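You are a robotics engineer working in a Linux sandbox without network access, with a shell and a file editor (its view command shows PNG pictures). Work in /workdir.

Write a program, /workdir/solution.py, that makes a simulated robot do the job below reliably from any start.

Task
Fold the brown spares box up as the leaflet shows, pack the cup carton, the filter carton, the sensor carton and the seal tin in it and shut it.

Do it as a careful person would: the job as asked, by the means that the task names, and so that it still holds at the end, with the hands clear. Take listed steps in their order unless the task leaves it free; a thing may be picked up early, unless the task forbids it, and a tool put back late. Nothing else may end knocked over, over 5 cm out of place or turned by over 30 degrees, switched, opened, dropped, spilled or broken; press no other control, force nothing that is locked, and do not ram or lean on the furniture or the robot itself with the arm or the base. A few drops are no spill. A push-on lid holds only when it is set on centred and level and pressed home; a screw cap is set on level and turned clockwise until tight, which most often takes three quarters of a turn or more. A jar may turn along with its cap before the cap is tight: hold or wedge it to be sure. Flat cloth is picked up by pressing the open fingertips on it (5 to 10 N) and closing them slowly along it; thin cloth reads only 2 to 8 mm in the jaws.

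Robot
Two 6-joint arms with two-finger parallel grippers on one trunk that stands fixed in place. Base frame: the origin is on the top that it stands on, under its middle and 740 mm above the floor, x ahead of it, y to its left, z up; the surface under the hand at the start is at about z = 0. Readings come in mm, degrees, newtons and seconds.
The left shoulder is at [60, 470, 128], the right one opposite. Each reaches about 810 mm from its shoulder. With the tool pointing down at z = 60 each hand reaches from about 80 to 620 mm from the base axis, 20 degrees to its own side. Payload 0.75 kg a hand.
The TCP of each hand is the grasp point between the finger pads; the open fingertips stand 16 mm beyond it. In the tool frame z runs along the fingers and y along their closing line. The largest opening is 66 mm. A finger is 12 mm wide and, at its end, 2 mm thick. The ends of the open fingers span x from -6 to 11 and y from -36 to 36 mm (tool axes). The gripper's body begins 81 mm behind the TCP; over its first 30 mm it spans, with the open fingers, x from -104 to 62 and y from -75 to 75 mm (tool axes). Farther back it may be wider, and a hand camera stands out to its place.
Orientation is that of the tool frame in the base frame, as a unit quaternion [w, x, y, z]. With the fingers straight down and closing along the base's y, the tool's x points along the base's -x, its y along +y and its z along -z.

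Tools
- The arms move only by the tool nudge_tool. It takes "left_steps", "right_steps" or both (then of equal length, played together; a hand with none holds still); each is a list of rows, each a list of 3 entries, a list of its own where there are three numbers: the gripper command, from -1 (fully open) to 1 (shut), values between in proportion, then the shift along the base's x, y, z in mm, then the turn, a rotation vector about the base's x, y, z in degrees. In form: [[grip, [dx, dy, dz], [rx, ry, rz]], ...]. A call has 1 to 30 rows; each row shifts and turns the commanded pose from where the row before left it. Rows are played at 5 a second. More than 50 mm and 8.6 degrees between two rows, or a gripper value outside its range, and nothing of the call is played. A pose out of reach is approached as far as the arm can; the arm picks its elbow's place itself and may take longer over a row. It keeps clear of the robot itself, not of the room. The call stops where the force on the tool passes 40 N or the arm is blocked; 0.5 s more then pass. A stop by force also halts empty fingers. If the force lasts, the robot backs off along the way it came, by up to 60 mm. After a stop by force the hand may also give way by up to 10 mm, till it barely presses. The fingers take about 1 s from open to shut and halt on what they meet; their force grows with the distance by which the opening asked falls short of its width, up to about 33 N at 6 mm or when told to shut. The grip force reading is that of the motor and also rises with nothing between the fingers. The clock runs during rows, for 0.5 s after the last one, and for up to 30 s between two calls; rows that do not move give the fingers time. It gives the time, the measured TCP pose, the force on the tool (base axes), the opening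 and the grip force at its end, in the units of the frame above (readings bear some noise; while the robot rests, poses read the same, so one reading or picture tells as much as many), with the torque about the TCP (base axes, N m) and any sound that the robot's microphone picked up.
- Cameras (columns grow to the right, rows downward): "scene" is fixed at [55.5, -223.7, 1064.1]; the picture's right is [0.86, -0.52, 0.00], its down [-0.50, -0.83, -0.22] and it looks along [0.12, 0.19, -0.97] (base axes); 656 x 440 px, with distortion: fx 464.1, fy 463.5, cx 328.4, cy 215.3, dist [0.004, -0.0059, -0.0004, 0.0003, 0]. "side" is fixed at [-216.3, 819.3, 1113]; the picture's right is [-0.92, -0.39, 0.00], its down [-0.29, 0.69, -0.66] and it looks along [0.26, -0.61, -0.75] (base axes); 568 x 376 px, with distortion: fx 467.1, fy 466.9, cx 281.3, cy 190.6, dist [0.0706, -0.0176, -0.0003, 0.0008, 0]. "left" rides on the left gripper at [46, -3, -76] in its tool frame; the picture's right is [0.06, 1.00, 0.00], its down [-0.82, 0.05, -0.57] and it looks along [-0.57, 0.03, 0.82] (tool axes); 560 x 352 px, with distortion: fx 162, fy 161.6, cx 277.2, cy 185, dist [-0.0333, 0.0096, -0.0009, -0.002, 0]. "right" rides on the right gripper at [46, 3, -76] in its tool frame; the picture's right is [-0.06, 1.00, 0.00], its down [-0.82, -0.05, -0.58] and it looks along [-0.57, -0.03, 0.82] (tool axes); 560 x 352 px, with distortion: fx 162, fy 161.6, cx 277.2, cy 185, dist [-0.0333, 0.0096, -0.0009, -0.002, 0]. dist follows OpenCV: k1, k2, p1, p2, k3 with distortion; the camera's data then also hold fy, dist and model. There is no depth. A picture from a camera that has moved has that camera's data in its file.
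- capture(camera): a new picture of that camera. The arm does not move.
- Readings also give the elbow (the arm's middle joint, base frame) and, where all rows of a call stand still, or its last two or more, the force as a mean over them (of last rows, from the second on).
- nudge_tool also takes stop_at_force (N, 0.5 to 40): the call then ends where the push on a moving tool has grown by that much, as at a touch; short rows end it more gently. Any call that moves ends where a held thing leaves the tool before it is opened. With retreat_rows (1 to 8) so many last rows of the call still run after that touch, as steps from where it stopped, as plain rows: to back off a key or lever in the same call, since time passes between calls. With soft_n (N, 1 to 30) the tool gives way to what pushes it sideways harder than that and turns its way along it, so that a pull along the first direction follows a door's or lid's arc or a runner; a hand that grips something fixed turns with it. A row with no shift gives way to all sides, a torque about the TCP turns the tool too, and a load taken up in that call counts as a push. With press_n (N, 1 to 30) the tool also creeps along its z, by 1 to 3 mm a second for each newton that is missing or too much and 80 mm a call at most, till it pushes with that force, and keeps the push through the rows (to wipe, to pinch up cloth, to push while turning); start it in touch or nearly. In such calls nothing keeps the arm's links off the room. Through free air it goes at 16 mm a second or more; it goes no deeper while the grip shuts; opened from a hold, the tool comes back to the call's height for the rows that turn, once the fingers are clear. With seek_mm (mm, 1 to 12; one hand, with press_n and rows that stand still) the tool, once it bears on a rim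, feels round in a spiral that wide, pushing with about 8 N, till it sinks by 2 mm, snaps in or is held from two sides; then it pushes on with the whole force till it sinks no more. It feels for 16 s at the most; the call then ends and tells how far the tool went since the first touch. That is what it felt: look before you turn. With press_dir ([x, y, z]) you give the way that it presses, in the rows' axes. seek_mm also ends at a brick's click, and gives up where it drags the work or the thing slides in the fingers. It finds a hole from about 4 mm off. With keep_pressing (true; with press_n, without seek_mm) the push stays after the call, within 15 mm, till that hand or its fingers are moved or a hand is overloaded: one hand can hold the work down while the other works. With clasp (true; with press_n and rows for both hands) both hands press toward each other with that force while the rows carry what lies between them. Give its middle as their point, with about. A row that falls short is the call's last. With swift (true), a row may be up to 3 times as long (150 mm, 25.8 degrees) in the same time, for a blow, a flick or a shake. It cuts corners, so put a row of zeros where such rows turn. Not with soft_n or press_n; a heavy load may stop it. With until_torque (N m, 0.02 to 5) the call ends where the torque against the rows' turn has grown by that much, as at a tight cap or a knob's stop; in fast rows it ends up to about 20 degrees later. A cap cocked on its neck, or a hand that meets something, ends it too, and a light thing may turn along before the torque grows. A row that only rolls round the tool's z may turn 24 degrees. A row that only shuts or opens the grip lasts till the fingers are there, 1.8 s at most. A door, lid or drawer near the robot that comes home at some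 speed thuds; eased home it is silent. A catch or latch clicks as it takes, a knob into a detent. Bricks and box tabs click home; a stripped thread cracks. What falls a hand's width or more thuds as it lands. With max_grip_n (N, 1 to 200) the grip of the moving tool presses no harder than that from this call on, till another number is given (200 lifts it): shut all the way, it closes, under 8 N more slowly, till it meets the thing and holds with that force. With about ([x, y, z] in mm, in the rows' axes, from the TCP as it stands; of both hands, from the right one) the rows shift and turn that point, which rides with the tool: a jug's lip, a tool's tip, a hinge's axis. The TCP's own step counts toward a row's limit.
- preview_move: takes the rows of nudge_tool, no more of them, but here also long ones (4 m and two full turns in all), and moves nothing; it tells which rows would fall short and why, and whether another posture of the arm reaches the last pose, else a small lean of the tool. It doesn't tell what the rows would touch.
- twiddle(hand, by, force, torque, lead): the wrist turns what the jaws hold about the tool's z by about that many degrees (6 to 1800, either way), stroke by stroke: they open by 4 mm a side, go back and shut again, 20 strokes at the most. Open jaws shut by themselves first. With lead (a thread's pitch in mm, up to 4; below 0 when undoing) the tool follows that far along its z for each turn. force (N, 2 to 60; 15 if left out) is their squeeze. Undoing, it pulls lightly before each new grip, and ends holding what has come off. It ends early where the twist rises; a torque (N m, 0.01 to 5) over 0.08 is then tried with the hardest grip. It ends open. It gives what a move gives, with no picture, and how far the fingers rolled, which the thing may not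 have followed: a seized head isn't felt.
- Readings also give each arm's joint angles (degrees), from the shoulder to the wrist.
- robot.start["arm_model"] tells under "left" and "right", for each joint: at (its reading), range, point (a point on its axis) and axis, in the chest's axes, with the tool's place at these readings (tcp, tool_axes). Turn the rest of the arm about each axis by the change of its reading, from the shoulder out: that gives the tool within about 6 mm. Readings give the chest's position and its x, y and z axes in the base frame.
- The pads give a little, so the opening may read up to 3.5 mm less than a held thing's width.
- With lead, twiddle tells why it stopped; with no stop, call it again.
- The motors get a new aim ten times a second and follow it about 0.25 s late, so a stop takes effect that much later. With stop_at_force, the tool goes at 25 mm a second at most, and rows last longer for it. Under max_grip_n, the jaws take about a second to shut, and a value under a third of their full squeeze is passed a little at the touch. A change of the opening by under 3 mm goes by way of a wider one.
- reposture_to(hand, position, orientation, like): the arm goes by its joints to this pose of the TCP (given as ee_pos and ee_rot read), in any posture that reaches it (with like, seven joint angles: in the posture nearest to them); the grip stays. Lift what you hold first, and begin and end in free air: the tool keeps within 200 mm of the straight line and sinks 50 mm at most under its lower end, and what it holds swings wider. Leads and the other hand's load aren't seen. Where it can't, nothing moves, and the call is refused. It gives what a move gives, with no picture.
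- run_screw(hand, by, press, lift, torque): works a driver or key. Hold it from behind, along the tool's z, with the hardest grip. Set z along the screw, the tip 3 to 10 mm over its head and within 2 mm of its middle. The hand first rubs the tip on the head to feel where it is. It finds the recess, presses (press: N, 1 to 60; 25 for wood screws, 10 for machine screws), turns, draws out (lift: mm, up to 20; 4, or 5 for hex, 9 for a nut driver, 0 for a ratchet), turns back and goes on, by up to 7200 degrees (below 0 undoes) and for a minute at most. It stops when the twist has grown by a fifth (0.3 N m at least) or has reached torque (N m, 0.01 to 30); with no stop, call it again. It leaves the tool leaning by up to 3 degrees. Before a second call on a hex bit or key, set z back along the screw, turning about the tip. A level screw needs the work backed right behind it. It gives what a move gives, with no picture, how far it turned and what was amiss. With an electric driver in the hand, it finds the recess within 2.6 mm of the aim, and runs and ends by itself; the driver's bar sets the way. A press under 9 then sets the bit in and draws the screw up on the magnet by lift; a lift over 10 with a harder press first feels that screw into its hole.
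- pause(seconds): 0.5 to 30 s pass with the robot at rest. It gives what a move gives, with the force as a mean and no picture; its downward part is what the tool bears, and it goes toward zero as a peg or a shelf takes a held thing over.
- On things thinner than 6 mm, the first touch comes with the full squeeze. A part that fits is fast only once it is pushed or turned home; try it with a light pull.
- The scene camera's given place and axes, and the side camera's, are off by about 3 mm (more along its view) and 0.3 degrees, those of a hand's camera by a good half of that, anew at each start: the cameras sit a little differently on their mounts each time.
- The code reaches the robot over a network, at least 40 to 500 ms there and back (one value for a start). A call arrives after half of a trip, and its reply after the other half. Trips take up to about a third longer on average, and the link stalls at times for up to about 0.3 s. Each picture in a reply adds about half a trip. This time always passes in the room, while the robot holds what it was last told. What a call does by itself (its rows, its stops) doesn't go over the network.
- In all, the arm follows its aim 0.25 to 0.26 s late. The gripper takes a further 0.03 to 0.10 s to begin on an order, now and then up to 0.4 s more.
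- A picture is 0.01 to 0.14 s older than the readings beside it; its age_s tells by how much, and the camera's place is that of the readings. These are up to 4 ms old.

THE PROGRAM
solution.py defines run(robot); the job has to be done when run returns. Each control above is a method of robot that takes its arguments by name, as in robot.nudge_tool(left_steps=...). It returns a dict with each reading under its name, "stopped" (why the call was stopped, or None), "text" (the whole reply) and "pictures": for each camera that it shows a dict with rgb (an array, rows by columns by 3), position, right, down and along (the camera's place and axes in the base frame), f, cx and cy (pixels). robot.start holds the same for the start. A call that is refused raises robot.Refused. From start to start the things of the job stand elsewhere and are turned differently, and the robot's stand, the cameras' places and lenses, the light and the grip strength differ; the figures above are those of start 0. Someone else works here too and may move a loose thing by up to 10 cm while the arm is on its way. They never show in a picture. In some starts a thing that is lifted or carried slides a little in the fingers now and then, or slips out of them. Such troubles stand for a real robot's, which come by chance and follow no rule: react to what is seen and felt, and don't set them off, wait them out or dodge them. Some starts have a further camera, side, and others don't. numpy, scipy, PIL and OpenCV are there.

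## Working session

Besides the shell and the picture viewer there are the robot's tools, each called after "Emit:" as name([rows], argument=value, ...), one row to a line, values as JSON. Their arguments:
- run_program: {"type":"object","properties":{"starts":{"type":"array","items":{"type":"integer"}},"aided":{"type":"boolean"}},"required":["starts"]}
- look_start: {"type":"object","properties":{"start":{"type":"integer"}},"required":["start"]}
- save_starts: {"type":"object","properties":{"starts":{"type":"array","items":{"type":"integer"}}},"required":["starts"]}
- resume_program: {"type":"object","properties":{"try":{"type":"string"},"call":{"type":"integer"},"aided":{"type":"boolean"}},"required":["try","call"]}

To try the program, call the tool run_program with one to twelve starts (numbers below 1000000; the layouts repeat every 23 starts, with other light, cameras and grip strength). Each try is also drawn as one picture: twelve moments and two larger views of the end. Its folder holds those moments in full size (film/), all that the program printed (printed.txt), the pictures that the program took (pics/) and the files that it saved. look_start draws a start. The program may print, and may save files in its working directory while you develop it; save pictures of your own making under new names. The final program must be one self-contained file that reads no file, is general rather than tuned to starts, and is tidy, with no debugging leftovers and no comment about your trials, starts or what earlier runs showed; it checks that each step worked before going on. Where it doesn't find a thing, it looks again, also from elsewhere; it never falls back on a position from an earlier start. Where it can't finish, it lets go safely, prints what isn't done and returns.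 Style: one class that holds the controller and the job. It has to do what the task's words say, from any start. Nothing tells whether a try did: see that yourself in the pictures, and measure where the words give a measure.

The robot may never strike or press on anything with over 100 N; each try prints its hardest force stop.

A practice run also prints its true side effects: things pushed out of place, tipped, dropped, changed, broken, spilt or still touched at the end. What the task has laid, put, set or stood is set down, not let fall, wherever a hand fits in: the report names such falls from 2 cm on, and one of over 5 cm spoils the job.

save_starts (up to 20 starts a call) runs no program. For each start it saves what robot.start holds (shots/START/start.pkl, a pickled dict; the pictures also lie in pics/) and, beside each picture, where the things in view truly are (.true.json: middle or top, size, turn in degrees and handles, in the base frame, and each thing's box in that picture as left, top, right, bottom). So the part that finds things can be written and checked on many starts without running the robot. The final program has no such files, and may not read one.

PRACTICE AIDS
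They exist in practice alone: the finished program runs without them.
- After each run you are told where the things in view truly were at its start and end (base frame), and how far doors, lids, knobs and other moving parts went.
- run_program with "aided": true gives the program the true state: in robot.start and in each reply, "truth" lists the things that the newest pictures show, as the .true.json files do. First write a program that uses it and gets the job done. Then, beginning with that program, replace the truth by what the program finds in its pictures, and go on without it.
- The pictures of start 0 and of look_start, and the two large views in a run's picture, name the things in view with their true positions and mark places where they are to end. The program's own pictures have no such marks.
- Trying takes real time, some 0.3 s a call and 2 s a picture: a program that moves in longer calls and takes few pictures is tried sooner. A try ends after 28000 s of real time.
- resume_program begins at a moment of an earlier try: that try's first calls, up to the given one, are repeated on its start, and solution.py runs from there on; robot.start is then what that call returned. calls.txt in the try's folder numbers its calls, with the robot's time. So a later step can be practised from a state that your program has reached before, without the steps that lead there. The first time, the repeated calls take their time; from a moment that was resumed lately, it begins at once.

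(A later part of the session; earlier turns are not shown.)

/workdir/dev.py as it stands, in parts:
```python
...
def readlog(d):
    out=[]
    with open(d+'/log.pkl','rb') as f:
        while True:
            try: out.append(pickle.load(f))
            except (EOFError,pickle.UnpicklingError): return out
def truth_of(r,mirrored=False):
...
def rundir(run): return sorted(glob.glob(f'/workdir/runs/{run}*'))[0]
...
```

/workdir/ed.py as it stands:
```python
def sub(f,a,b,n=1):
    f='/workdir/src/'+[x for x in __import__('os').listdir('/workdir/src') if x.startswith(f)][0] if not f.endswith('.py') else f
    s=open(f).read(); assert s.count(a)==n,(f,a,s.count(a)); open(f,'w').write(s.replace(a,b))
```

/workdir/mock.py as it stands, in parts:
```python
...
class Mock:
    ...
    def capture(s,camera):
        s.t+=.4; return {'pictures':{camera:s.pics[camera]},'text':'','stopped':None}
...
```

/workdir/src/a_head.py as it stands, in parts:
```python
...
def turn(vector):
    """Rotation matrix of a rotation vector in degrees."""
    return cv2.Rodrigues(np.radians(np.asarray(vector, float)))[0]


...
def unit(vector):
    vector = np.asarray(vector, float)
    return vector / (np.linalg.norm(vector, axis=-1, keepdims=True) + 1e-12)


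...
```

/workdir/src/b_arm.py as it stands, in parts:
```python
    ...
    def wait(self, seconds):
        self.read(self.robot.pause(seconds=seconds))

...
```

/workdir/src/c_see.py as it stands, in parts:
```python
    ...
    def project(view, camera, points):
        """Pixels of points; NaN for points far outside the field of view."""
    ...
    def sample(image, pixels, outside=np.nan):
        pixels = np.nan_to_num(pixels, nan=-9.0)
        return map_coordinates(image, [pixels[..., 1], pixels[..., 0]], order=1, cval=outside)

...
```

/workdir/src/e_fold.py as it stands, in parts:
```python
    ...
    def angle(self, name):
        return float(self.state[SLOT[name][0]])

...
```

```bash
cd /workdir; cat src/f_lid.py src/g_job.py src/c_zfind.py
```

```text
    # ------------------------------------------------------------------ the lid

    def raise_back(self):
        """Tips the box forward to get at the flap, then pulls the back wall up by it."""
        def plan(closing):
            def at(back, lid, flap, opening=0.0, away=0.0, pull=0.0):
                rotation = aim([0.0, -1.0, 0.0], np.array([0, 0, closing]))
                stop = Stop(np.array([50.0, 266.0 + away, 1.5]), rotation, 0, opening, (0.0, pull, 0.0))
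                return self.carried("flap", stop, {"back": back, "lid": lid, "flap": flap})
            first = [self.tipped(at(-1, -1, 22, opening, away), -72.0, 15.0) for opening, away in ((OPENING, 60.0), (OPENING, 0.0), (0.0, 0.0))]
            return (first + [at(12, 14, 12)] + [at(*angles, pull=5.0) for angles in ((19, 22, 6), (30, 28, 6), (45, 30, 6), (62, 30, 0), (78, 30, -8))]
                    + [at(60, 24, 4), at(44, 16, 0), at(44, 16, 0, 40.0), at(44, 16, 0, 40.0, 60.0)])

        if self.angle("back") > 24.0:
            return
        self.withdraw("right")
        stops = self.prepare("left", plan)
        down = self.tip_box("right", -72.0, 15.0)
        self.move("left", stops[1:2], 10.0, True)
        self.move("left", stops[2:3] * 4)
        self.check_grip("left", "flap")
        self.move("right", down, 6.0)
        self.move("left", stops[3:9], 8.0)
        self.wait(6)
        self.check_grip("left", "flap")
        self.move("left", stops[9:], 12.0)
        self.assume({"back": 37.0, "lid": 14.0})
        self.release("right")
        self.look("left", doubtful=["back", "lid", "flap"])
        if self.angle("back") < 24.0:
            raise Trouble("the back wall does not stay up")

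    def behind_lid(self, closing, across, back, lid, away=0.0):
        """The upper finger bears on the lid; as the lid comes down, the lower one comes to lie on the back wall."""
        lever = np.interp(lid, [30.0, 66.0], [38.0, 58.0])
        tip = self.carried("lid", Stop(np.array([0.0, 119.5 + lever, -1.0]), np.eye(3), 0, 0.0), {"back": back, "lid": lid}).point
        rise, run = tip[2] - 40.0, 72.0 - tip[1]
        tilt = min(np.interp(back + lid, [60.0, 110.0], [54.0, 45.0]), np.degrees(np.arctan2(rise, run)))
        opening = np.clip(rise / np.sin(np.radians(tilt)), 56.0, 64.0)
        return Stop(tip + [0.0, away, 0.0], lean(across, tilt, [0, -closing, 0]), closing, opening)

    def back_plan(self, closing, across):
        """Pushes the back wall up against the ears."""
        back, lid = self.angle("back"), self.angle("lid")
        return ([self.behind_lid(closing, across, back, lid, away) for away in (65.0, 10.0)]
                + [self.behind_lid(closing, across, angle, lid) for angle in np.linspace(back, 92.0, 5)])

    def square_back(self):
        stops = self.prepare("left", self.back_plan, LEANS, [(u, -20.0) for u in (-30.0, 0.0, 30.0)],
                             [{"back": 90.0, "lid": self.angle("lid") + 8.0}])
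        self.move("left", stops[1:], 8.0)
        self.wait(6)
        self.move("left", stops[-2::-1], 12.0)
        self.assume({"back": 44.0})
        self.look("left", doubtful=["back", "lid"])
        if self.angle("back") < 30.0:
            raise Trouble("the back wall does not stay up")

    def fold_wing(self, sign):
        """Twists a wing past square by its top corner, then presses it nearly flat on the lid between the fingers."""
        name, s = "wing" + sign, float(sign + "1")
        spots = [(u, v) for u in (-30.0, 0.0, 30.0) for v in (0.0, 25.0)]

        def twisting(closing, tilt):
            rotation = aim([-s * np.sin(np.radians(tilt)), -np.cos(np.radians(tilt)), 0.0], np.array([0, 0, closing]))

            def at(angle, opening, back=0.0):
                return self.carried(name, Stop(np.array([116.0 * s, 213.0, 1.5]) - back * rotation[:, 2], rotation, 0, opening), {name: angle})
            now = self.angle(name)
            return ([at(now, 45.0, 55.0), at(now, 45.0), at(now, 0.0)] + [at(angle, 0.0) for angle in np.linspace(now, 143, 8)[1:]]
                    + [at(110, 0.0), at(82, 0.0), at(82, 22.0), at(82, 22.0, 50.0)])

        def pressing(closing, tilt):
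            def at(angle, extra=0.0, back=0.0):
                half = np.radians(90.0 - angle / 2)
                inward, across = np.array([-s * np.cos(half), 0.0, np.sin(half)]), np.array([s * np.sin(half), 0.0, np.cos(half)])
                rotation = aim(np.sin(np.radians(tilt)) * inward - [0.0, np.cos(np.radians(tilt)), 0.0], closing * across)
                reach = 30.0 - 6.0 * np.cos(np.radians(tilt)) * np.cos(half)
                point = np.array([92.0 * s, 208.0, 1.5]) + inward * (27.0 * np.cos(half) - 4.0) - back * rotation[:, 2]
                return self.carried("lid", Stop(point, rotation, 0, min(2 * reach * np.sin(half) + 3.0 + extra, OPENING)), {})
            now = self.angle(name)
            return ([at(now, 16.0, 55.0), at(now, 16.0)] + [at(angle) for angle in np.linspace(now, 168, 8)]
                    + [at(130, 4.0), at(100, 14.0), at(100, 14.0, 55.0)])

        if self.angle(name) < 74.0:
            self.twist("left", name, self.prepare("left", twisting, list(product((1, -1), (28, 36, 45))), spots), 83.0)
        stops = self.prepare("left", pressing, list(product((1, -1), (33, 42))), spots)
        self.move("left", stops[1:2], 15.0, True)
        self.move("left", stops[2:10], 7.0)
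        self.wait(7)
        self.move("left", stops[10:], 12.0)
        self.assume({name: 95.0})
        self.look("left", doubtful=[name])
        if self.angle(name) < 89.0:
            raise Trouble("a wing does not stay square")

    def fold_flap(self):
        """Twists the flap a little past square. It keeps enough spring to hold the shut lid."""
        def plan(closing, tilt):
            rotation = aim([np.sin(np.radians(tilt)), -np.cos(np.radians(tilt)), 0.0], np.array([0, 0, closing]))

            def at(angle, opening, away=0.0):
                give = np.interp(angle, [60.0, 105.0], [0.0, 5.0])
                stop = Stop(np.array([40.0, 268.0, 1.5]) - away * rotation[:, 2], rotation, 0, opening)
                return self.carried("flap", stop, {"flap": angle, "back": self.angle("back") - give, "lid": self.angle("lid") - give})
            now = self.angle("flap")
            return ([at(now, 50.0, 65.0), at(now, 50.0), at(now, 0.0)] + [at(angle, 0.0) for angle in np.linspace(now, 110, 8)[1:]]
                    + [at(85, 0.0), at(62, 0.0), at(62, 24.0), at(62, 24.0, 42.0)])

        spots = [(u, v) for u in (-30.0, 0.0, 30.0) for v in (-20.0, 10.0)]
        self.twist("left", "flap", self.prepare("left", plan, list(product((1, -1), (40, 25, -25, -40))), spots), 61.0)
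        self.look("left", doubtful=["flap"])
        if self.angle("flap") < 48.0:
            raise Trouble("the flap does not stay bent")

    def on_flap(self, closing, across, lid, flap, away=0.0):
        """The shut fingers on the outer face of the flap."""
        tip = self.carried("flap", Stop(np.array([0.0, 280.0, -1.0]), np.eye(3), 0, 0.0), {"back": 89.0, "lid": lid, "flap": flap}).point
        rotation = lean(across, -45, [0, closing, 0])
        return Stop(tip - away * rotation[:, 2], rotation, 0, 0.0)

    def shut(self):
        """Pushes the lid most of the way down against a backstop, tucks the flap in and presses the lid home."""
        def backstop(closing, across):
            stop = Stop(np.array([0.0, -75.5, 28.0]), lean(across, -42, [closing, 0, 0]), 0, 50.0)
            return [stop._replace(point=stop.point + shift) for shift in ([0.0, -45.0, 38.0], [0.0, -10.0, 0.0], 0.0)]

        def lowering(*option):
            return self.back_plan(*option) + [self.behind_lid(*option, 91.0, lid) for lid in (25, 40, 52, 60, 65, 70, 74, 78, 81, 85, 89)
                                            if lid > min(self.angle("lid"), 64.0)]

        def tucking(*option):
            lid, flap = self.angle("back") + self.angle("lid") - 90.0, self.angle("flap")
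            return ([self.on_flap(*option, lid, flap, away) for away in (45.0, 5.0)]
                    + [self.on_flap(*option, lid, angle) for angle in np.linspace(flap + 5.0, 123.0, 6)]
                    + [self.on_flap(*option, angle, 123.0) for angle in (69, 73, 77, 79)]
                    + [self.on_flap(*option, 79, 123.0, away) for away in (14.0, 45.0)])

        self.withdraw("left")
        brace = self.prepare("right", backstop, LEANS)
        self.move("right", brace[1:], 8.0, True)
        stops = self.prepare("left", lowering, LEANS)
        self.move("left", stops[1:-6], 7.0)
        self.assume({"back": 90.5, "lid": 65.5, "back ear+": 90.0, "back ear-": 90.0})
        self.move("right", brace[1::-1], 12.0, True)
        tuck = self.prepare("right", tucking, LEANS)
        self.move("right", tuck[1:2], 8.0, True)
        self.move("right", tuck[2:8], 3.0)
        for left, right in zip(stops[-6:-2], tuck[8:12]):
            self.move_both(left, right, 3.0)
        self.move("left", stops[-2:-1], 3.0)
        self.move("right", tuck[12:], 4.0)
        self.move("left", stops[-1:], 3.0)
        self.wait(4)
        self.move("left", [stops[-1]._replace(point=stops[-1].point + shift, opening=OPENING) for shift in ([0.0, 3.0, 10.0], [0.0, 25.0, 70.0])], 6.0)
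        self.assume({"back": 88.5, "lid": 92.0, "flap": 88.0})
        self.look("left", "right", doubtful=["lid", "flap"])
        if self.angle("back") + self.angle("lid") < 175.0 or self.angle("flap") < 65.0:
            raise Trouble("the lid is not shut")

    # ------------------------------------------------------------------ packing

    def spot_spare(self, name):
        """Finds a spare with the right hand's camera, else with the fixed cameras, else with these from a clear view."""
        if name in self.spares:
            share, *place = self.find_spare(name, [self.capture("right")], self.spares[name][0], 45.0)
            if share > 0.45:
                self.spares[name] = tuple(place)
                return True
        self.spares.pop(name, None)
        self.park()
        self.survey([self.capture(camera) for camera in self.fixed])
        if name not in self.spares:
            raise Trouble(f"the {name} is not to be seen")
        return False

    def packing_plan(self, name, start, end):
        """Picks a spare up across its width with the jaws at one yaw and sets it in its berth at another."""
        origin, yaw = self.box_pose()
        source, berth = (yaw.T @ ([*self.spares[name][0], 0.0] - origin))[:2], np.array(BERTHS[name])
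        width = SPARES[name][1]

        def at(point, height, angle, opening):
            return Stop(np.array([*point, height]), turn([0, 0, angle]) @ turn([180, 0, 0]), 0, opening)

        via = np.array([max((source[0] + berth[0]) / 2, -10.0), (source[1] + berth[1]) / 2])
        return [at(source, 70.0, start, OPENING), at(source, 34.0, start, width + 20.0), at(source, TRAY + 6.0, start, width + 20.0),
                at(source, TRAY + 6.0, start, width - 12.0), at(source, 50.0, start, width - 12.0),
                at(via, 72.0, (start + end) / 2, width - 12.0), at(berth, 72.0, end, width - 12.0), at(berth, CARD + 5.0, end, width - 12.0),
                at(berth, CARD + 5.5, end, width + 6.0), at(berth, 75.0, end, width + 6.0)]

    def grips(self, name):
        """The yaws of the jaws, in the box frame, at which a spare can be taken and set down."""
        if name == "seal tin":
            return [(start, end) for start in range(-180, 180, 45) for end in (-270, -90, 90, 270) if abs(end - start) <= 135]
        yaw = (self.spares[name][1] - self.state[SLOT["box"]][2] + 90.0) % 180.0 - 90.0
        return [(yaw, 0.0), (yaw + 180.0, 180.0), (yaw, 180.0 * np.sign(yaw)), (yaw - 180.0 * np.sign(yaw), 0.0)]

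    def in_berth(self, name):
        origin, yaw = self.box_pose()
        return np.abs((yaw.T @ ([*self.spares[name][0], 0.0] - origin))[:2] - BERTHS[name]).max() < 12.0

    def pack(self, name):
        """Takes a spare from where it lies and sets it down in its berth in the box."""
        self.withdraw("left", 20.0)
        if name not in self.spares:
            self.spot_spare(name)
        for _ in range(5):
            if self.in_berth(name):
                return
            grip = self.choose("right", {grip: self.packing_plan(name, *grip) for grip in self.grips(name)}, (), ())[0]
            self.let_go("right")
            self.travel("right", self.posture("right", self.packing_plan(name, *grip)[0], True), OPENING)
            before = self.spares[name][0]
            if self.spot_spare(name) and np.linalg.norm(self.spares[name][0] - before) < 15.0:
                break
        else:
            raise Trouble(f"the {name} is not where it was seen")
        if name != "seal tin":
            grip = (grip[0] + (self.grips(name)[0][0] - grip[0] + 90.0) % 180.0 - 90.0, grip[1])
        stops, width = self.packing_plan(name, *grip), SPARES[name][1]
        self.move("right", stops[1:2], 12.0, True)
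        self.settle("right", 1.5)
        self.move("right", stops[2:3], 6.0, True)
        self.move("right", stops[3:4] * 5, max_grip_n=22)
        del self.spares[name]
        self.check_grip("right", name, width)
        self.move("right", stops[4:7], 14.0, again=0)
        self.check_grip("right", name, width)
        if self.look("right") > 20.0:
            self.move("right", stops[6:7], 14.0, again=0)
        self.move("right", [stops[7]._replace(point=stops[7].point + [0.0, 0.0, 26.0])], 10.0, again=0)
        self.settle("right", 1.5)
        self.move("right", stops[7:8], 4.0, again=0)
        self.move("right", stops[8:9] * 3, max_grip_n=200)
        self.move("right", stops[9:], 12.0, True)
        self.move("right", [stops[9]._replace(opening=OPENING)])
        origin, yaw = self.box_pose()
        self.spares[name] = ((origin + yaw @ [*BERTHS[name], 0.0])[:2], self.state[SLOT["box"]][2])
        self.spot_spare(name)
        if not self.in_berth(name):
            raise Trouble(f"the {name} does not lie in its place")

    # ------------------------------------------------------------------ the job

    def back_off(self):
        """Opens both hands a little and takes them clear of the box."""
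        for hand in HANDS:
            self.let_go(hand)
            balls = self.balls(hand, self.joints[hand], self.width[hand])
            if min(self.off_card(balls, self.frames()), balls[0][:, 2].min()) < 25.0:
                self.release(hand, min(self.width[hand] + 16.0, OPENING))
        self.park()

    def attempt(self, stage, step, arguments, creases):
        """Carries out a step. Where it goes wrong, backs off, looks at everything afresh and tries again."""
        for left in (3, 2, 1, 0):
            try:
                if left < 3:
                    self.back_off()
                    self.loosen(box=[10.0, 10.0, 4.0])
                    self.look(doubtful=creases)
                    self.survey([self.capture(name) for name in self.fixed])
                if stage:
                    self.seat_box(stage)
                return step(*arguments)
            except (Trouble, self.robot.Refused) as trouble:
                self.log("TROUBLE", trouble)
                if not left:
                    raise Trouble(str(trouble)) from trouble

    def steps(self):
        """The job in its order: what is to be done, where the box has to be, the method, and the creases that it bends."""
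        for hand in HANDS:
            yield "calibrate a hand", None, self.calibrate, (hand,), []
        for sign in "+-":
            yield "fold a side up", "flat", self.fold_side, (sign,), ["side" + sign]
        for end, sign in product(("back", "front"), "+-"):
            yield f"fold a {end} ear in", "flat", self.fold_ear, (end, sign), [f"{end} ear{sign}"]
        yield "fold and lock the front wall", "flat", self.fold_front, (), ["front", "rim", "inner"]
        yield "raise the back wall", "lid", self.raise_back, (), ["back", "lid", "flap"]
        yield "square the back wall", "lid", self.square_back, (), ["back", "lid"]
        for sign, stage in (("-", "lid"), ("+", "far wing")):
            yield "fold a wing in", stage, self.fold_wing, (sign,), ["back", "lid", "wing" + sign]
        yield "fold the flap", "lid", self.fold_flap, (), ["back", "lid", "flap"]
        for name in SPARES:
            yield f"pack the {name}", "lid", self.pack, (name,), []
        yield "shut the lid", "lid", self.shut, (), ["back", "lid", "flap"]

    def run(self):
        undone = list(self.steps())
        try:
            self.begin()
            while undone:
                self.attempt(*undone[0][1:])
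                undone.pop(0)
        except (Trouble, self.robot.Refused) as trouble:
            print(f"Stopped, because {trouble}. Not done: {'; '.join(step[0] for step in undone)}.")
        try:
            self.back_off()
        except (Trouble, self.robot.Refused) as trouble:
            print(f"The hands could not be taken clear: {trouble}.")


def run(robot):
    BoxJob(robot).run()

    # ------------------------------------------------------------------ finding things

    def locate(self, views, evidence, solids, near, reach, yaws, grain):
        """Where on the table, within reach of a point, solids cover most evidence: (share of a full match, x, y, yaw).

        Solids are (weight, corners) and are painted one over the other as the cameras would see them."""
        def shadows(eye, yaw):
            for weight, corners in solids:
                points = corners @ about(2, np.radians(yaw)).T + [*near, 0.0]
                yield weight, eye[:2] + (points - eye)[:, :2] * eye[2] / np.maximum(eye[2] - points[:, 2:], 0.3 * eye[2]) - near

        scores, full = 0.0, 0.0
        for view, image in zip(views, evidence):
            camera = self.camera(view)
            half = int(max(np.abs(shadow).max() for yaw in yaws for _, shadow in shadows(camera[0], yaw)) / grain) + 2
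            axis = grain * np.arange(-half - int(reach / grain), half + int(reach / grain) + 1)
            ground = np.stack(np.meshgrid(near[0] + axis, near[1] + axis, [0.0]), -1)[:, :, 0]
            plan = self.sample(image, self.project(view, camera, ground), 0.0).astype(np.float32)
            stamps = np.zeros((len(yaws), 2 * half + 1, 2 * half + 1), np.float32)
            for stamp, yaw in zip(stamps, yaws):
                for weight, shadow in shadows(camera[0], yaw):
                    cv2.fillConvexPoly(stamp, cv2.convexHull(np.int32(16 * (shadow / grain + half))), weight, shift=4)
            scores = scores + np.array([cv2.matchTemplate(plan, stamp, cv2.TM_CCORR) for stamp in stamps])
            full = full + np.abs(stamps).sum((1, 2))[:, None, None]
        scores = scores / full
        turned, row, column = np.unravel_index(scores.argmax(), scores.shape)
        return (float(scores.max()), *(near + grain * (np.array([column, row]) - int(reach / grain))), yaws[turned])

    def find_box(self, views):
        """Looks for the box, in the shape that it is thought to have, all over the table."""
        panels = [shift + np.array([[*corner, z] for corner in self.outline(name) for z in (0.0, CARD)]) @ rotation.T
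                  for name, (shift, rotation) in self.frames(local=True).items()]
        ring = np.array([[-14.0, -14.0, 0.0], [14.0, -14.0, 0.0], [14.0, 14.0, 0.0], [-14.0, 14.0, 0.0]])
        solids = [(-1.0, (panel[:, None] + ring).reshape(-1, 3)) for panel in panels] + [(1.0, panel) for panel in panels]
        evidence = [view["card"] for view in views]
        _, x, y, yaw = self.locate(views, evidence, solids, np.array([180.0, 0.0]), 260.0, np.arange(-180, 180, 5), 5.0)
        share, *pose = self.locate(views, evidence, solids, np.array([x, y]), 30.0, yaw + np.arange(-6, 7), 2.0)
        return share, np.array(pose)

    def find_leaflet(self, views):
        """Finds the foot of the leaflet, a white board that leans back by 30 degrees."""
        def board(half, low, high):
            return np.array([[x, y, 0.0] for x in (-half, half) for y in (low, high)]) @ turn([60, 0, 0]).T

        front = np.array([[x, y, 0.0] for x in (-235.0, 235.0) for y in (-25.0, 0.0)])
        solids = [(-1.0, np.vstack([front, board(235.0, 0.0, 150.0)])), (1.0, board(210.0, 0.0, 150.0)), (0.3, board(190.0, 20.0, 150.0))]
        evidence = [(view["light"] > 110.0) * np.where(view["brown"] > 0.14, -0.3, np.clip((view["red"] + 0.01) / 0.02, -1.0, 1.0))
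                    for view in views]
        _, x, y, yaw = self.locate(views, evidence, solids, np.array([150.0, 0.0]), 340.0, np.arange(-180, 180, 5), 6.0)
        share, x, y, yaw = self.locate(views, evidence, solids, np.array([x, y]), 50.0, yaw + np.arange(-6, 7), 2.5)
        if share > 0.15:
            self.leaflet = (np.array([x, y, 0.0]), turn([0, 0, yaw]) @ turn([60, 0, 0]))
        return share

    @staticmethod
    def colour_of(name, view):
        """For each pixel how much it looks like a spare, from -1 to 1."""
        light = view["light"]
        red, green = (view[band] * (light + 20.0) / 170.0 for band in ("red", "green"))
        tests = {"cup carton": [(-red - green - 0.21) / 0.1],
                 "seal tin": [(-red - 0.14) / 0.05, (green + 0.05) / 0.05],
                 "sensor carton": [(green - 1.5 * red - 0.04) / 0.04, (green - 0.2) / 0.06, (red + 0.03) / 0.03],
                 "filter carton": [(light - 110.0) / 25.0, (red + 0.07) / 0.02, (red - green + 0.085) / 0.03, (0.08 - green) / 0.04]}
        return np.maximum(np.clip(np.min(tests[name], 0), -1.0, 1.0), np.clip((light - 210.0) / 20.0, -1.0, 0.3))

    def find_spare(self, name, views, near, reach):
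        """Looks for a spare near a point: (share of a full match, middle, yaw, size as it lies)."""
        def solid(size, margin):
            if name == "seal tin":
                plan = [(size[0] / 2 + margin) * np.array([np.cos(a), np.sin(a)]) for a in np.radians(range(0, 360, 20))]
            else:
                plan = [(np.array(size[:2]) / 2 + margin) * corner for corner in product((-1, 1), (-1, 1))]
            return np.array([[*corner, z] for corner in plan for z in (TRAY, TRAY + size[2])])

        evidence, size = [self.colour_of(name, view) for view in views], SPARES[name]
        solids = [(-1.0, solid(size, 8.0)), (1.0, solid(size, 0.0))]
        _, x, y, yaw = self.locate(views, evidence, solids, near, reach, [0] if name == "seal tin" else np.arange(0, 180, 15), 3.0)
        for _ in range(2):
            share, x, y, yaw = self.locate(views, evidence, solids, np.array([x, y]), 14.0,
                                           [0] if name == "seal tin" else yaw + np.arange(-12, 13, 2), 1.0)
        return share, np.array([x, y]), yaw
```

```bash
cd /workdir; cat dev.py mk.py show.py; cat tmp/t6.py
```

```text
import pickle, numpy as np, time, sys, glob, os, cv2, copy, traceback
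from PIL import Image
np.set_printoptions(precision=1,suppress=True,linewidth=200)
def source(parts=None):
    return ''.join(open(f).read() for f in sorted(glob.glob('/workdir/src/*.py')))
import types; sys.modules['job']=types.ModuleType('job'); G=sys.modules['job'].__dict__
SRC=globals().get('FROZEN') or source()
exec(compile(SRC,'<job>','exec'),G); globals().update({k:v for k,v in G.items() if not k.startswith('__') and k!='run'})
import linecache; linecache.cache['<job>']=(len(SRC),None,SRC.splitlines(True),'<job>')
TN={'front':'front wall','rim':'wall top','inner':'inner wall','back':'back wall','lid':'lid','flap':'lid flap'}
for s,n in (('+','right'),('-','left')): TN.update({'side'+s:n+' side','front ear'+s:n+' front ear','back ear'+s:n+' back ear','wing'+s:n+' lid wing'})
def where():
    f=sys._getframe(); out=[]
    while f:
        if f.f_code.co_filename=='<job>' and f.f_code.co_name not in ('run','attempt','play','<listcomp>'): out.append((f.f_code.co_name,f.f_lineno-f.f_code.co_firstlineno))
        f=f.f_back
    return out[::-1]
def packed(r):
    r=dict(r); r['pictures']={n:{**p,'rgb':cv2.imencode('.png',np.ascontiguousarray(p['rgb']),[cv2.IMWRITE_PNG_COMPRESSION,1])[1]} for n,p in r.get('pictures',{}).items()}; return r
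def unpacked(r):
    r=dict(r); r['pictures']={n:{**p,'rgb':cv2.imdecode(p['rgb'],1) if p['rgb'].ndim<3 else p['rgb']} for n,p in r.get('pictures',{}).items()}; return r
class Rec:
    def __init__(s,robot):
        s.robot=robot; s.start=robot.start; s.Refused=robot.Refused; s.f=open('log.pkl','wb'); s.n=0; s.last=robot.start; s.job=None; s.time=robot.start.get('time_s',0)
        s.keep=getattr(robot,'mock',0) is not True
        pickle.dump(('start',{},packed(robot.start),None,[]),s.f)
    def __getattr__(s,n):
        def f(**k):
            r=getattr(s.robot,n)(**k); s.n+=1; s.last=r
            if 'time_s' in r: s.time=r['time_s']
            if r.get('stopped') and s.job: s.job.log('STOP',r['stopped'][:110],where()[:3])
            if s.keep: pickle.dump((n,k,packed(r),s.job.snap() if s.job else None,where()),s.f); s.f.flush()
            return r
        return f
def readlog(d):
    out=[]
    with open(d+'/log.pkl','rb') as f:
        while True:
            try: out.append(pickle.load(f))
            except (EOFError,pickle.UnpicklingError): return out
def truth_of(r,mirrored=False):
    T={t['name']:t for t in r.get('truth',[])}; out={}
    for k,n in TN.items():
        if mirrored: k=k.translate(str.maketrans('+-','-+'))
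        if 'brown spares box '+n in T: out[k]=T['brown spares box '+n]['now']
    if 'brown spares box' in T:
        b=T['brown spares box']; out['box']=[b['centre'][0],b['centre'][1],b['yaw'],b['tilt'],b['centre'][2]]
        if mirrored: out['box'][1]*=-1; out['box'][2]=(360-b['yaw'])%360-180
    return out
def short(k): return k.replace('front ear','fe').replace('back ear','be').replace('side','s').replace('wing','w')
class Dev(BoxJob):
    def __init__(s,robot,record=True):
        s.out=open('out.txt','a') if record else sys.stdout
        super().__init__(Rec(robot) if record else robot)
        s.first=0; s.last_step=99
        if record: s.robot.job=s; open('src.txt','w').write(SRC)
    def log(s,*a): print(f'[{getattr(s.robot,"n",0)}]',*a,file=s.out,flush=True)
    def snap(s): return {k:v for k,v in s.__dict__.items() if k not in ('robot','out','edges','first','last_step') and not callable(v)}
    def truth(s): return truth_of(s.robot.last,s.mirrored)
    def errors(s):
        t=s.truth(); b=t.pop('box',None)
        return (f"dbox {s.state[SLOT['box']]-b[:3]} " if b else '')+' '.join(f'{short(k)} {s.angle(k):.0f}/{v:.0f}' for k,v in t.items() if abs(v-s.angle(k))>3.5)
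    def steps(s): return list(super().steps())[s.first:s.last_step]
    def attempt(s,stage,step,arguments,creases):
        i=[x[2:4] for x in BoxJob.steps(s)].index((step,arguments))
        pickle.dump((s.robot.n,s.snap()),open(f'ck_{i}.pkl','wb')); s.index=i
        s.log('STEP',i,step.__name__,*arguments,'t',round(s.robot.time),'box',s.state[SLOT['box']])
        super().attempt(stage,step,arguments,creases)
        t=s.truth()
        if creases and t: s.log('  done',' '.join(f'{short(k)} {s.angle(k):.0f}/{t.get(k,np.nan):.0f}' for k in creases))
    def look(s,*hands,doubtful=()):
        before={h:s.fingertip(h) for h in hands}; t0=time.process_time(); moved=super().look(*hands,doubtful=doubtful)
        s.log('  look',*[f'{h[0]} {s.fingertip(h)-before[h]}' for h in hands],f'moved {moved:.0f} cpu {time.process_time()-t0:.1f}',s.errors())
        return moved
    def resume(s,run,step,last=99):
        n,d=pickle.load(open(glob.glob(f'/workdir/runs/{run}*/ck_{step}.pkl')[0],'rb')); s.__dict__.update(d); s.robot.n=n; s.first=step; s.last_step=last; s.index=step-1
        open('first.txt','w').write(str(n)); s.begin=lambda:None; return s
    def load(s,run,call):
        e=entry(run,call); s.__dict__.update(e[3]); s.robot.n=call; open('first.txt','w').write(str(call))
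        if 'time_s' in e[2]: s.read(e[2])
        return s
    def run(s):
        try: super().run()
        except Exception: s.log('CRASH',traceback.format_exc()); print('crash')
        s.log('END t',round(s.robot.time),s.errors())
    def st(s,h,f=0,tag=''):
        t=s.truth(); b=t.pop('box',None); o=s.__dict__.setdefault('_told',{})
        ch=' '.join(f"{short(k)}={v:.0f}" for k,v in t.items() if abs(v-o.get(k,0))>1.4); o.update({k:v for k,v in t.items() if abs(v-o.get(k,0))>1.4})
        s.log(tag,h[0],'tip',s.fingertip(h,f),'F',s.force[h].round(),'w',s.width[h],'box',b and [int(x) for x in b[:4]],ch)
    def draw(s,view,state=None):
        im=view['rgb'].clip(0,255).astype(np.uint8).copy()
        e=s.seen_edges(view,s.state if state is None else state)
        for p,b in zip(e['pixels'],e['behind']):
            if b>.99: im[int(round(p[1])),int(round(p[0]))]=(0,0,255)
        return im
def grid(ims,cols,path,scale=1):
    h=max(i.shape[0] for i in ims); w=max(i.shape[1] for i in ims)
    o=np.zeros(((len(ims)+cols-1)//cols*h,cols*w,3),np.uint8)
    for k,i in enumerate(ims): o[k//cols*h:k//cols*h+i.shape[0],k%cols*w:k%cols*w+i.shape[1]]=i
    if scale!=1: o=cv2.resize(o,None,fx=scale,fy=scale,interpolation=cv2.INTER_CUBIC if scale>1 else cv2.INTER_AREA)
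    Image.fromarray(o).save(path)
class Fake:
    def __init__(s,start): s.start=start; s.last=start; s.n=0
def shot(n): return pickle.load(open(f'/workdir/shots/{n}/start.pkl','rb'))
def lastrun(k=1): return sorted(glob.glob('/workdir/runs/*'))[-k]
def rundir(run): return sorted(glob.glob(f'/workdir/runs/{run}*'))[0]
Z=np.zeros(3); A=np.array
def hull_points(opening):
    secs=[(16,-2.6,9.4,0,2),(8,-6,11.5,0,4.5),(0,-9,14,.5,7.5),(-20,-17,17,2,16),(-40,-28,27,4,26),(-75,-28,27,5,27)]
    P=[]
    for z in np.arange(16,-76,-4.):
        c=[np.interp(-z,[-s[0] for s in secs],[s[k] for s in secs]) for k in range(1,5)]
        for x in np.linspace(c[0],c[1],5):
            for y in (c[2],(c[2]+c[3])/2,c[3]): P+=[(x,opening/2+y,z),(x,-opening/2-y,z)]
    n=len(P)
    for lo,hi in (((-40,-75,-105),(35,75,-75)),((40,-12,-95),(62,12,-73)),((-120,-25,-148),(-40,25,-100)),((-38,-38,-230),(38,38,-105))):
        P+=[(x,y,z) for x in np.linspace(lo[0],hi[0],6) for y in np.linspace(lo[1],hi[1],11) for z in np.linspace(lo[2],hi[2],4)]
    return np.array(P),n
def panel_gaps(j,pts,state=None):
    out={}
    for name,(sh,R) in j.frames(state,local=True).items():
        l=(pts-sh)@R; c=j.outline(name); s=np.roll(c,-1,0)-c; n=unit(np.stack([s[:,1],-s[:,0]],1))
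        d=np.maximum(((l[:,None,:2]-c)*n).sum(2).max(1),0); e=np.maximum(np.abs(l[:,2]-1.5)-1.5,0); out[name]=np.hypot(d,e)
    return out
def first_of(d): return int(open(d+'/first.txt').read()) if os.path.exists(d+'/first.txt') else 0
def entry(run,call):
    d=rundir(run); e=readlog(d)[call-first_of(d)]; return e[:2]+(unpacked(e[2]),)+e[3:]
def job_at(e,start=None):
    """a controller as it was just after the call of this log entry"""
    j=Dev.__new__(Dev); j.out=sys.stdout; j.robot=Fake(e[2]); j.edges=j.edge_points(); j.clicks=0; j.__dict__.update(copy.deepcopy(e[3]))
    if 'left_ee_pos' in e[2]: j.read(e[2])
    return j
"""python3 mk.py ['body of run(robot)' | - ] : dev solution with the sources frozen in"""
import sys,glob
src=''.join(open(f).read() for f in sorted(glob.glob('/workdir/src/*.py')))
body=sys.argv[1] if len(sys.argv)>1 else 'Dev(robot).run()'
tail=sys.stdin.read() if body=='-' else 'def run(robot):\n    '+body+'\n'
open('/workdir/solution.py','w').write("import os; os.environ['OMP_NUM_THREADS']='1'; os.environ['OPENBLAS_NUM_THREADS']='1'\nFROZEN="+repr(src)+'\n'+open('/workdir/dev.py').read()+'\n'+tail)
compile(open('/workdir/solution.py').read(),'s','exec')
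"""python3 show.py RUN FIRST LAST [finger] : calls of a run"""
import sys; from dev import *
d=rundir(sys.argv[1]); L=readlog(d); f=first_of(d); a,b=int(sys.argv[2]),int(sys.argv[3]); fin=int(sys.argv[4]) if len(sys.argv)>4 else 0
told={}
for c in range(max(a-1,f+1),min(b+1,f+len(L))):
    e=L[c-f]
    if e[0]=='capture' or e[3] is None: continue
    j=job_at(e); t=truth_of(e[2],j.mirrored); bx=t.pop('box',None)
    ch=' '.join(f'{short(k)}={v:.0f}' for k,v in t.items() if abs(v-told.get(k,0))>1.4); told.update({k:v for k,v in t.items() if abs(v-told.get(k,0))>1.4})
    if c<a: continue
    o,Y=j.box_pose(); line=f"{c} {'.'.join(f'{n}{l}' for n,l in e[4] if n not in ('move','attempt'))[-34:]} "
    for h in HANDS:
        if j.real(h)+'_steps' in e[1] or e[0]=='pause' and 0:
            p,R=j.tool(h,j.goal[h]); g=Y.T@(p+R@(TIP+[0,fin*j.width[h]/2,0])-o)
            line+=f"{h[0]} {j.fingertip(h,fin)} err{(j.fingertip(h,fin)-g).round().astype(int)} F{(Y.T@j.force[h]).round().astype(int)} w{j.width[h]} "
    print(' '.join((line+(f'box{np.round(bx[:4]).astype(int)} ' if bx else '')+ch+(' STOP' if e[2].get('stopped') else '')+(' CLICK' if 'click' in e[2]['text'] else '')+(' THUD' if 'thud' in e[2]['text'] else '')).split()).replace('[ ','[').replace(' ]',']'))
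import sys; sys.path.insert(0,'/workdir')
from dev import *
def tips(j,v,h,state):
    p,R=j.tool(h,v['joints'][h],state); w=j.width[h]; cam=j.camera(v,state); out=[]
    for s in (1,-1):
        P=A([p+R@[x,s*w/2,16] for x in (0.5,2.5,4.5,6.5)]); px=j.project(v,cam,P); d=unit(j.project(v,cam,P-s*R[:,1])-px)
        st=np.arange(-7,7.1,.25); prof=j.sample(v['light'],px[:,None]+st[None,:,None]*d[:,None]).mean(0)
        g=np.gradient(prof); k=g.argmax(); lo,hi=max(k-8,0),k+9
        out.append(((g[lo:hi].clip(0)**2@st[lo:hi])/(g[lo:hi].clip(0)**2).sum(),prof[min(k+10,56)]-prof[max(k-10,0)],prof[max(k-10,0)]))
    return out
for run in ('034_start0','034_start10','034_start2','034_start20'):
    L=readlog(rundir(run)); rows={h:[] for h in HANDS}
    for e in L:
        if e[0]=='capture' and e[1]['camera'] in HANDS:
            e=e[:2]+(unpacked(e[2]),)+e[3:]; j=job_at(e); h=j.real(e[1]['camera']); v=j.view_of(h,e[2]['pictures'][e[1]['camera']])
            if j.width[h]<12 or abs(j.width[h]-j.grip[h])>2: continue
            z=j.state*0; (a,ca,da),(b,cb,db)=tips(j,v,h,z)
            if min(ca,cb)>45: rows[h].append((j.width[h],a,b))
    for h in HANDS:
        r=A(rows[h]); 
        if len(r)<3: continue
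        gap=-(r[:,1]+r[:,2]); mid=(r[:,2]-r[:,1])/2; M=np.c_[np.ones(len(r)),r[:,0]]; c=np.linalg.lstsq(M,gap,rcond=None)[0]
        print(run,h,len(r),'openings',sorted(set(np.round(r[:,0]).astype(int).tolist())),'mid %.2f+-%.2f'%(mid.mean(),mid.std()),'gap = %.2f + %.2f*w/66'%(c[0],c[1]*66),'res %.2f'%(gap-M@c).std(),'cam est',j.state[SLOT[h]][-6:-3])
print()
for run in ('034_start20',):
    L=readlog(rundir(run))
    for c,e in enumerate(L):
        if e[0]=='capture' and e[1]['camera']=='left':
            e=e[:2]+(unpacked(e[2]),)+e[3:]; j=job_at(e); h='left'; v=j.view_of(h,e[2]['pictures'][h])
            t=tips(j,v,h,j.state*0); print(c,j.width[h],j.grip[h].__round__(1),v['position'].round(2).tolist(),turn_of(v['rotation']).round(2).tolist(),np.round(t,1).tolist(),'y.z',j.tool(h)[1][2,1].round(2))
print(e[2]['pictures'][h]['right'],e[2]['pictures'][h]['position'])
```

```bash
cd /workdir; cat ed.py chk.py mockall.sh; cp -r src tmp/src_034; python3 - <<'EOF'
from ed import sub
# finger calibration
sub('c_see', '''    # ------------------------------------------------------------------ the model of the box
''', '''    def see_fingers(self, view):
        """Learns how a hand's camera sits on its mount from where its picture shows the fingertips."""
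        hand, steps = view["name"], np.arange(-7.0, 7.1, 0.25)
        slot = SLOT[hand][-6:]

        def pixels(error, y):
            camera = view["position"] + error[:3], turn(error[3:]) @ view["rotation"]
            return self.project(view, camera, np.array([[x, y, TIP[2]] for x in (0.5, 2.5, 4.5, 6.5)]))

        for y in (self.width[hand] / 2, -self.width[hand] / 2):
            error = self.state[slot]
            edge = pixels(error, y)
            inward = unit(pixels(error, 0.9 * y) - edge)
            profile = self.sample(view["light"], edge[:, None] + steps[:, None] * inward[:, None]).mean(0)
            rise = np.gradient(profile)
            near = np.abs(steps - steps[rise.argmax()]) <= 2.0
            if np.ptp(profile[near]) > 55.0:
                slope = np.zeros(len(self.state))
                slope[slot] = [((pixels(error + 0.01 * way, y) - edge) * inward).sum(1).mean() / 0.01 for way in np.eye(6)]
                gain = self.cover @ slope / (slope @ self.cover @ slope + 0.3 ** 2)
                self.state = self.state + gain * np.average(steps, weights=near * np.maximum(rise, 0.0) ** 2)
                self.cover = self.cover - np.outer(gain, slope @ self.cover)

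    # ------------------------------------------------------------------ the model of the box
''')
sub('a_head', "0.3, 0.4, 0.2, 1.5, 1.5, 1.5, 0.2, 0.2, 0.2]", "0.3, 0.4, 0.2, 2.0, 1.6, 2.2, 0.2, 0.2, 0.2]")
sub('c_see', '''    def capture(self, name):
        return''', '''    def capture(self, name):
        if name in HANDS:
            self.wait(0.5)
        return''')
sub('d_zseat', '''                views.append(self.capture(hand))
''', '''                views.append(self.capture(hand))
                self.see_fingers(views[-1])
''')
sub('b_arm', '''        for _ in range(tries):
            (position''', '''        for _ in range(tries):
            self.wait(0.5)
            (position''')
# only doubtful creases and the lid's are loosened
sub('c_see', '''                    **{name: [6.0 if name in doubtful else 1.5] for name in CREASES if name in doubtful or self.angle(name) > 5.0})''',
'''                    **{name: [6.0 if name in doubtful else 1.5] for name in CREASES
                       if name in doubtful or name in ("back", "lid") and self.angle(name) > 5.0})''')
sub('d_zseat', '''(("left", [(0.0, 150.0), (45.0, 135.0)]), ("right", [(0.0, -45.0), (40.0, -45.0)]))''',
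 '''(("left", [(0.0, 230.0), (45.0, 200.0), (0.0, 170.0)]), ("right", [(0.0, -150.0), (40.0, -150.0), (0.0, -95.0)]))''')
EOF
grep -n "look(doubtful\|def look" src/*.py; python3 show.py 034_start0 24 60
```

```text
def sub(f,a,b,n=1):
    f='/workdir/src/'+[x for x in __import__('os').listdir('/workdir/src') if x.startswith(f)][0] if not f.endswith('.py') else f
    s=open(f).read(); assert s.count(a)==n,(f,a,s.count(a)); open(f,'w').write(s.replace(a,b))
"""runs solution.py on the mock robot for a few calls, with logging"""
import os,sys,runpy; sys.path.insert(0,'/workdir')
from mock import Mock,shot
os.makedirs('/workdir/tmp/chk',exist_ok=True); os.chdir('/workdir/tmp/chk'); open('out.txt','w')
g=runpy.run_path('/workdir/solution.py'); m=Mock(shot(10)); m.mock=False
D=g['Dev']; D.look=lambda s,*a,**k:0.; D.fit=lambda s,*a:0; D.mismatch=lambda s,*a:0.; D.check_grip=lambda s,*a:0
o=m.nudge_tool
def n(**k):
    if m.n>40: raise SystemExit('ok')
    return o(**k)
m.nudge_tool=n; g['run'](m)
cd /workdir; (python3 mock.py 0 2 4 6 8 10 12 14 16 18 20 22 > tmp/m0.txt &  python3 mock.py 1 3 5 7 9 11 13 15 17 19 21 > tmp/m1.txt; wait); cat tmp/m0.txt tmp/m1.txt | cut -c1-120 | grep -v ^Stopped | tr '\n' ';'; echo; grep TROUBLE tmp/mock/*/out.txt | cut -c10-170
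src/c_see.py:277:    def look(self, *hands, doubtful=()):
src/g_job.py:103:                    self.look(doubtful=creases)
25 _box6.slide_blank13.hold3.travel34 l [40.2 158.9 60.] err[0 -1 0] F[2 -11 3] w0.1 box[159 139 18 0]
26 seat_box6.slide_blank13.hold4 l [45. 137.2 13.3] err[0 2 0] F[0 0 9] w0.1 box[159 139 18 0]
27 seat_box6.slide_blank13.hold5 l [44.3 138.1 3.7] err[-1 3 -2] F[1 -10 9] w0.1 box[159 139 18 0]
28 _box6.slide_blank13.hold3.travel34 r [23.6 -50.1 62.2] err[-2 0 0] F[-10 -18 -1] w0.0 box[159 140 18 0]
29 seat_box6.slide_blank13.hold4 r [39.7 -43.7 12.6] err[0 1 0] F[-10 -18 2] w0.0 box[159 140 18 0]
30 seat_box6.slide_blank13.hold5 r [39.3 -45.4 0.9] err[-1 0 -4] F[2 6 11] w0.0 box[159 140 18 0]
31 seat_box6.slide_blank18.move_both6 l [46.4 134.9 5.3] err[1 0 0] F[-4 9 0] w0.1 r [42.4 -50.5 1.5] err[2 -5 -3] F[8 22 2] w0.0 box[171 125 17 0]
32 seat_box6.slide_blank18.move_both6 l [45.7 135.5 4.3] err[1 1 -1] F[-7 7 1] w0.1 r [43.2 -50.4 1.4] err[3 -5 -3] F[6 20 2] w0.0 box[180 113 16 0]
33 seat_box6.slide_blank18.move_both6 l [46.1 135.6 4.6] err[1 1 -1] F[-9 7 1] w0.1 r [43.2 -50.1 1.6] err[3 -5 -3] F[5 20 1] w0.0 box[189 101 15 0]
34 seat_box6.slide_blank18.move_both6 l [46.4 135.9 4.2] err[1 1 -1] F[-10 5 1] w0.1 r [43.7 -48.6 1.7] err[4 -4 -3] F[3 19 0] w0.0 box[197 91 14 0]
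35 seat_box6.slide_blank20.let_go5 l [49.3 134.2 16.] err[3 -2 4] F[0 0 -11] w0.1 box[198 90 14 0]
36 seat_box6.slide_blank20.let_go6 l [43.9 156.6 65.8] err[2 -2 4] F[-1 -2 -10] w0.1 box[199 89 14 0]
37 seat_box6.slide_blank20.let_go5 r [45.9 -49.4 10.8] err[0 1 1] F[0 0 -8] w0.0 box[199 89 14 0]
38 seat_box6.slide_blank20.let_go6 r [32.9 -53.2 63.2] err[1 2 0] F[1 0 -8] w0.0 box[199 89 14 0]
41 _box6.slide_blank13.hold3.travel34 l [-2.7 175.8 60.] err[1 1 0] F[4 -10 0] w0.1 box[199 89 14 0]
42 seat_box6.slide_blank13.hold4 l [2. 151.7 14.] err[2 2 1] F[0 0 7] w0.1 box[199 89 14 0]
43 seat_box6.slide_blank13.hold5 l [1. 153.2 3.3] err[1 3 -2] F[0 -7 10] w0.1 box[199 90 15 0]
44 _box6.slide_blank13.hold3.travel34 r [24.7 -47.8 64.9] err[0 1 2] F[10 19 -1] w0.0 box[199 90 15 0]
45 seat_box6.slide_blank13.hold4 r [39.1 -45.3 11.8] err[-1 0 -1] F[-8 -16 0] w0.0 box[199 90 15 0]
46 seat_box6.slide_blank13.hold5 r [39.5 -46.3 1.4] err[-1 -1 -3] F[-1 -2 10] w0.0 box[199 90 15 0]
47 seat_box6.slide_blank18.move_both6 l [-0.6 152.9 3.1] err[-1 3 -2] F[-8 10 3] w0.1 r [41. -48.6 1.5] err[1 -4 -3] F[-2 -8 8] w0.0 box[202 88 11 0]
48 seat_box6.slide_blank18.move_both6 l [0. 152.8 3.] err[0 3 -2] F[-6 5 4] w0.1 r [42.4 -48.2 1.3] err[2 -3 -3] F[0 -13 7] w0.0 box[204 87 10 0]
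49 seat_box6.slide_blank20.let_go5 l [0.8 152.2 12.8] err[1 -1 2] F[-1 -1 -11] w0.1 box[204 87 10 0]
50 seat_box6.slide_blank20.let_go6 l [-4.3 176.3 61.5] err[-1 1 1] F[1 -3 -12] w0.1 box[204 87 10 0]
51 seat_box6.slide_blank20.let_go5 r [42.9 -48.3 10.4] err[1 0 1] F[0 1 -8] w0.0 box[203 87 10 0]
52 seat_box6.slide_blank20.let_go6 r [28.7 -51.7 64.1] err[0 0 2] F[0 1 -7] w0.0 box[203 87 10 0]
55 _box6.slide_blank13.hold3.travel34 l [33. 157.3 60.5] err[-1 -1 1] F[-3 11 -1] w0.1 box[203 87 10 0]
56 seat_box6.slide_blank13.hold4 l [46.5 134.6 14.2] err[2 0 1] F[-6 9 3] w0.1 box[203 87 10 0]
57 seat_box6.slide_blank13.hold5 l [44.8 138.4 3.2] err[0 3 -2] F[3 -7 10] w0.1 box[203 87 10 0]
58 _box6.slide_blank13.hold3.travel34 r [-14.1 -50.6 62.4] err[0 1 0] F[8 18 -1] w0.0 box[203 87 10 0]
59 seat_box6.slide_blank13.hold4 r [-1.2 -45.5 12.2] err[-1 -1 0] F[-5 -11 2] w0.0 box[203 87 10 0]
60 seat_box6.slide_blank13.hold5 r [-0.3 -46.4 2.6] err[0 -1 -2] F[-1 -3 8] w0.0 box[203 87 10 0]
```

```bash
cd /workdir; head -30 runs/034_start0/out.txt | cut -c1-170; python3 - <<'EOF'
from dev import *
L=readlog(rundir('034_start0'))
for c in (30,31,32,33,34,46,47,48,60,61,62):
    e=L[c]; print(c,e[3]['state'][SLOT['box']],np.round(truth_of(e[2])['box'],1))
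EOF
```

```text
[6] STEP 0 calibrate left t 10 box [163.8 139.8  17.6]
[15]   look moved 1 cpu 0.2 dbox [ 5.7  1.2 -0.4] 
[15] STEP 1 calibrate right t 29 box [159.9 139.   17.6]
[24]   look moved 1 cpu 0.2 dbox [ 1.7  0.2 -0.4] 
[24] STEP 2 fold_side + t 54 box [161.2 139.3  17.7]
[40]   look r [-4.  -3.9  0.1] moved 38 cpu 0.2 dbox [2.4 0.7 0.5] 
[54]   look r [-4.   2.7  0.2] moved 26 cpu 0.2 dbox [ 2.9  0.4 -0.2] 
[68]   look r [ 1.1 -1.2 -0.4] moved 5 cpu 0.2 dbox [ 2.5  0.4 -0.1] 
[68] choose left 11.0 (1,) [  0. -40.]
[75]   look l [-0.6 -0.8  1.7] moved 1 cpu 0.2 dbox [ 2.   1.4 -0.1] 
[81] TROUBLE the left hand does not hold the ear
[89]   look moved 3 cpu 0.4 dbox [2.9 0.2 0.4] 
[91] choose left 11.0 (1,) [  0. -40.]
[98]   look l [0.6 0.5 0.1] moved 1 cpu 0.2 dbox [2.4 0.9 0.4] 
[104] STOP stopped in row 7 (left hand): the held thing left the tool; the commanded pose is now the measured one [('fold_side', 17), ('start_side', 17), ('move', 4)]
[105] TROUBLE the left hand does not hold the ear
[113]   look moved 3 cpu 0.4 dbox [ 2.8  0.2 -0.1] 
[115] choose left 11.0 (1,) [  0. -40.]
[122]   look l [0.3 0.5 0.4] moved 1 cpu 0.2 dbox [ 2.3  0.7 -0.1] 
[128] TROUBLE the left hand does not hold the ear
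[136]   look moved 2 cpu 0.4 dbox [ 3.   0.2 -0.2] 
[138] choose left 12.0 (1,) [  0. -40.]
[145]   look l [ 0.4  0.3 -0.1] moved 1 cpu 0.2 dbox [ 2.8  0.7 -0.3] 
[151] TROUBLE the left hand does not hold the ear
[157] END t 330 dbox [2.8 2.7 0.7] 
30 [161.2 139.3  17.7] [159. 140.  18.   0.   2.]
31 [173.4 128.2  13.2] [171. 125.  17.   0.   2.]
32 [185.6 117.1   8.8] [180. 113.  16.   0.   2.]
33 [197.8 106.1   4.4] [189. 101.  15.   0.   2.]
34 [210.  95.   0.] [197.  91.  14.   0.   2.]
46 [201.4  89.7  14.5] [199.  90.  15.   0.   2.]
47 [205.7  92.3   7.3] [202.  88.  11.   0.   2.]
48 [210.  95.   0.] [204.  87.  10.   0.   2.]
60 [205.9  87.4   9.8] [203.  87.  10.   0.   2.]
61 [207.9  91.2   4.9] [205.  91.   6.   0.   2.]
62 [210.  95.   0.] [206.  94.   2.   0.   2.]
```

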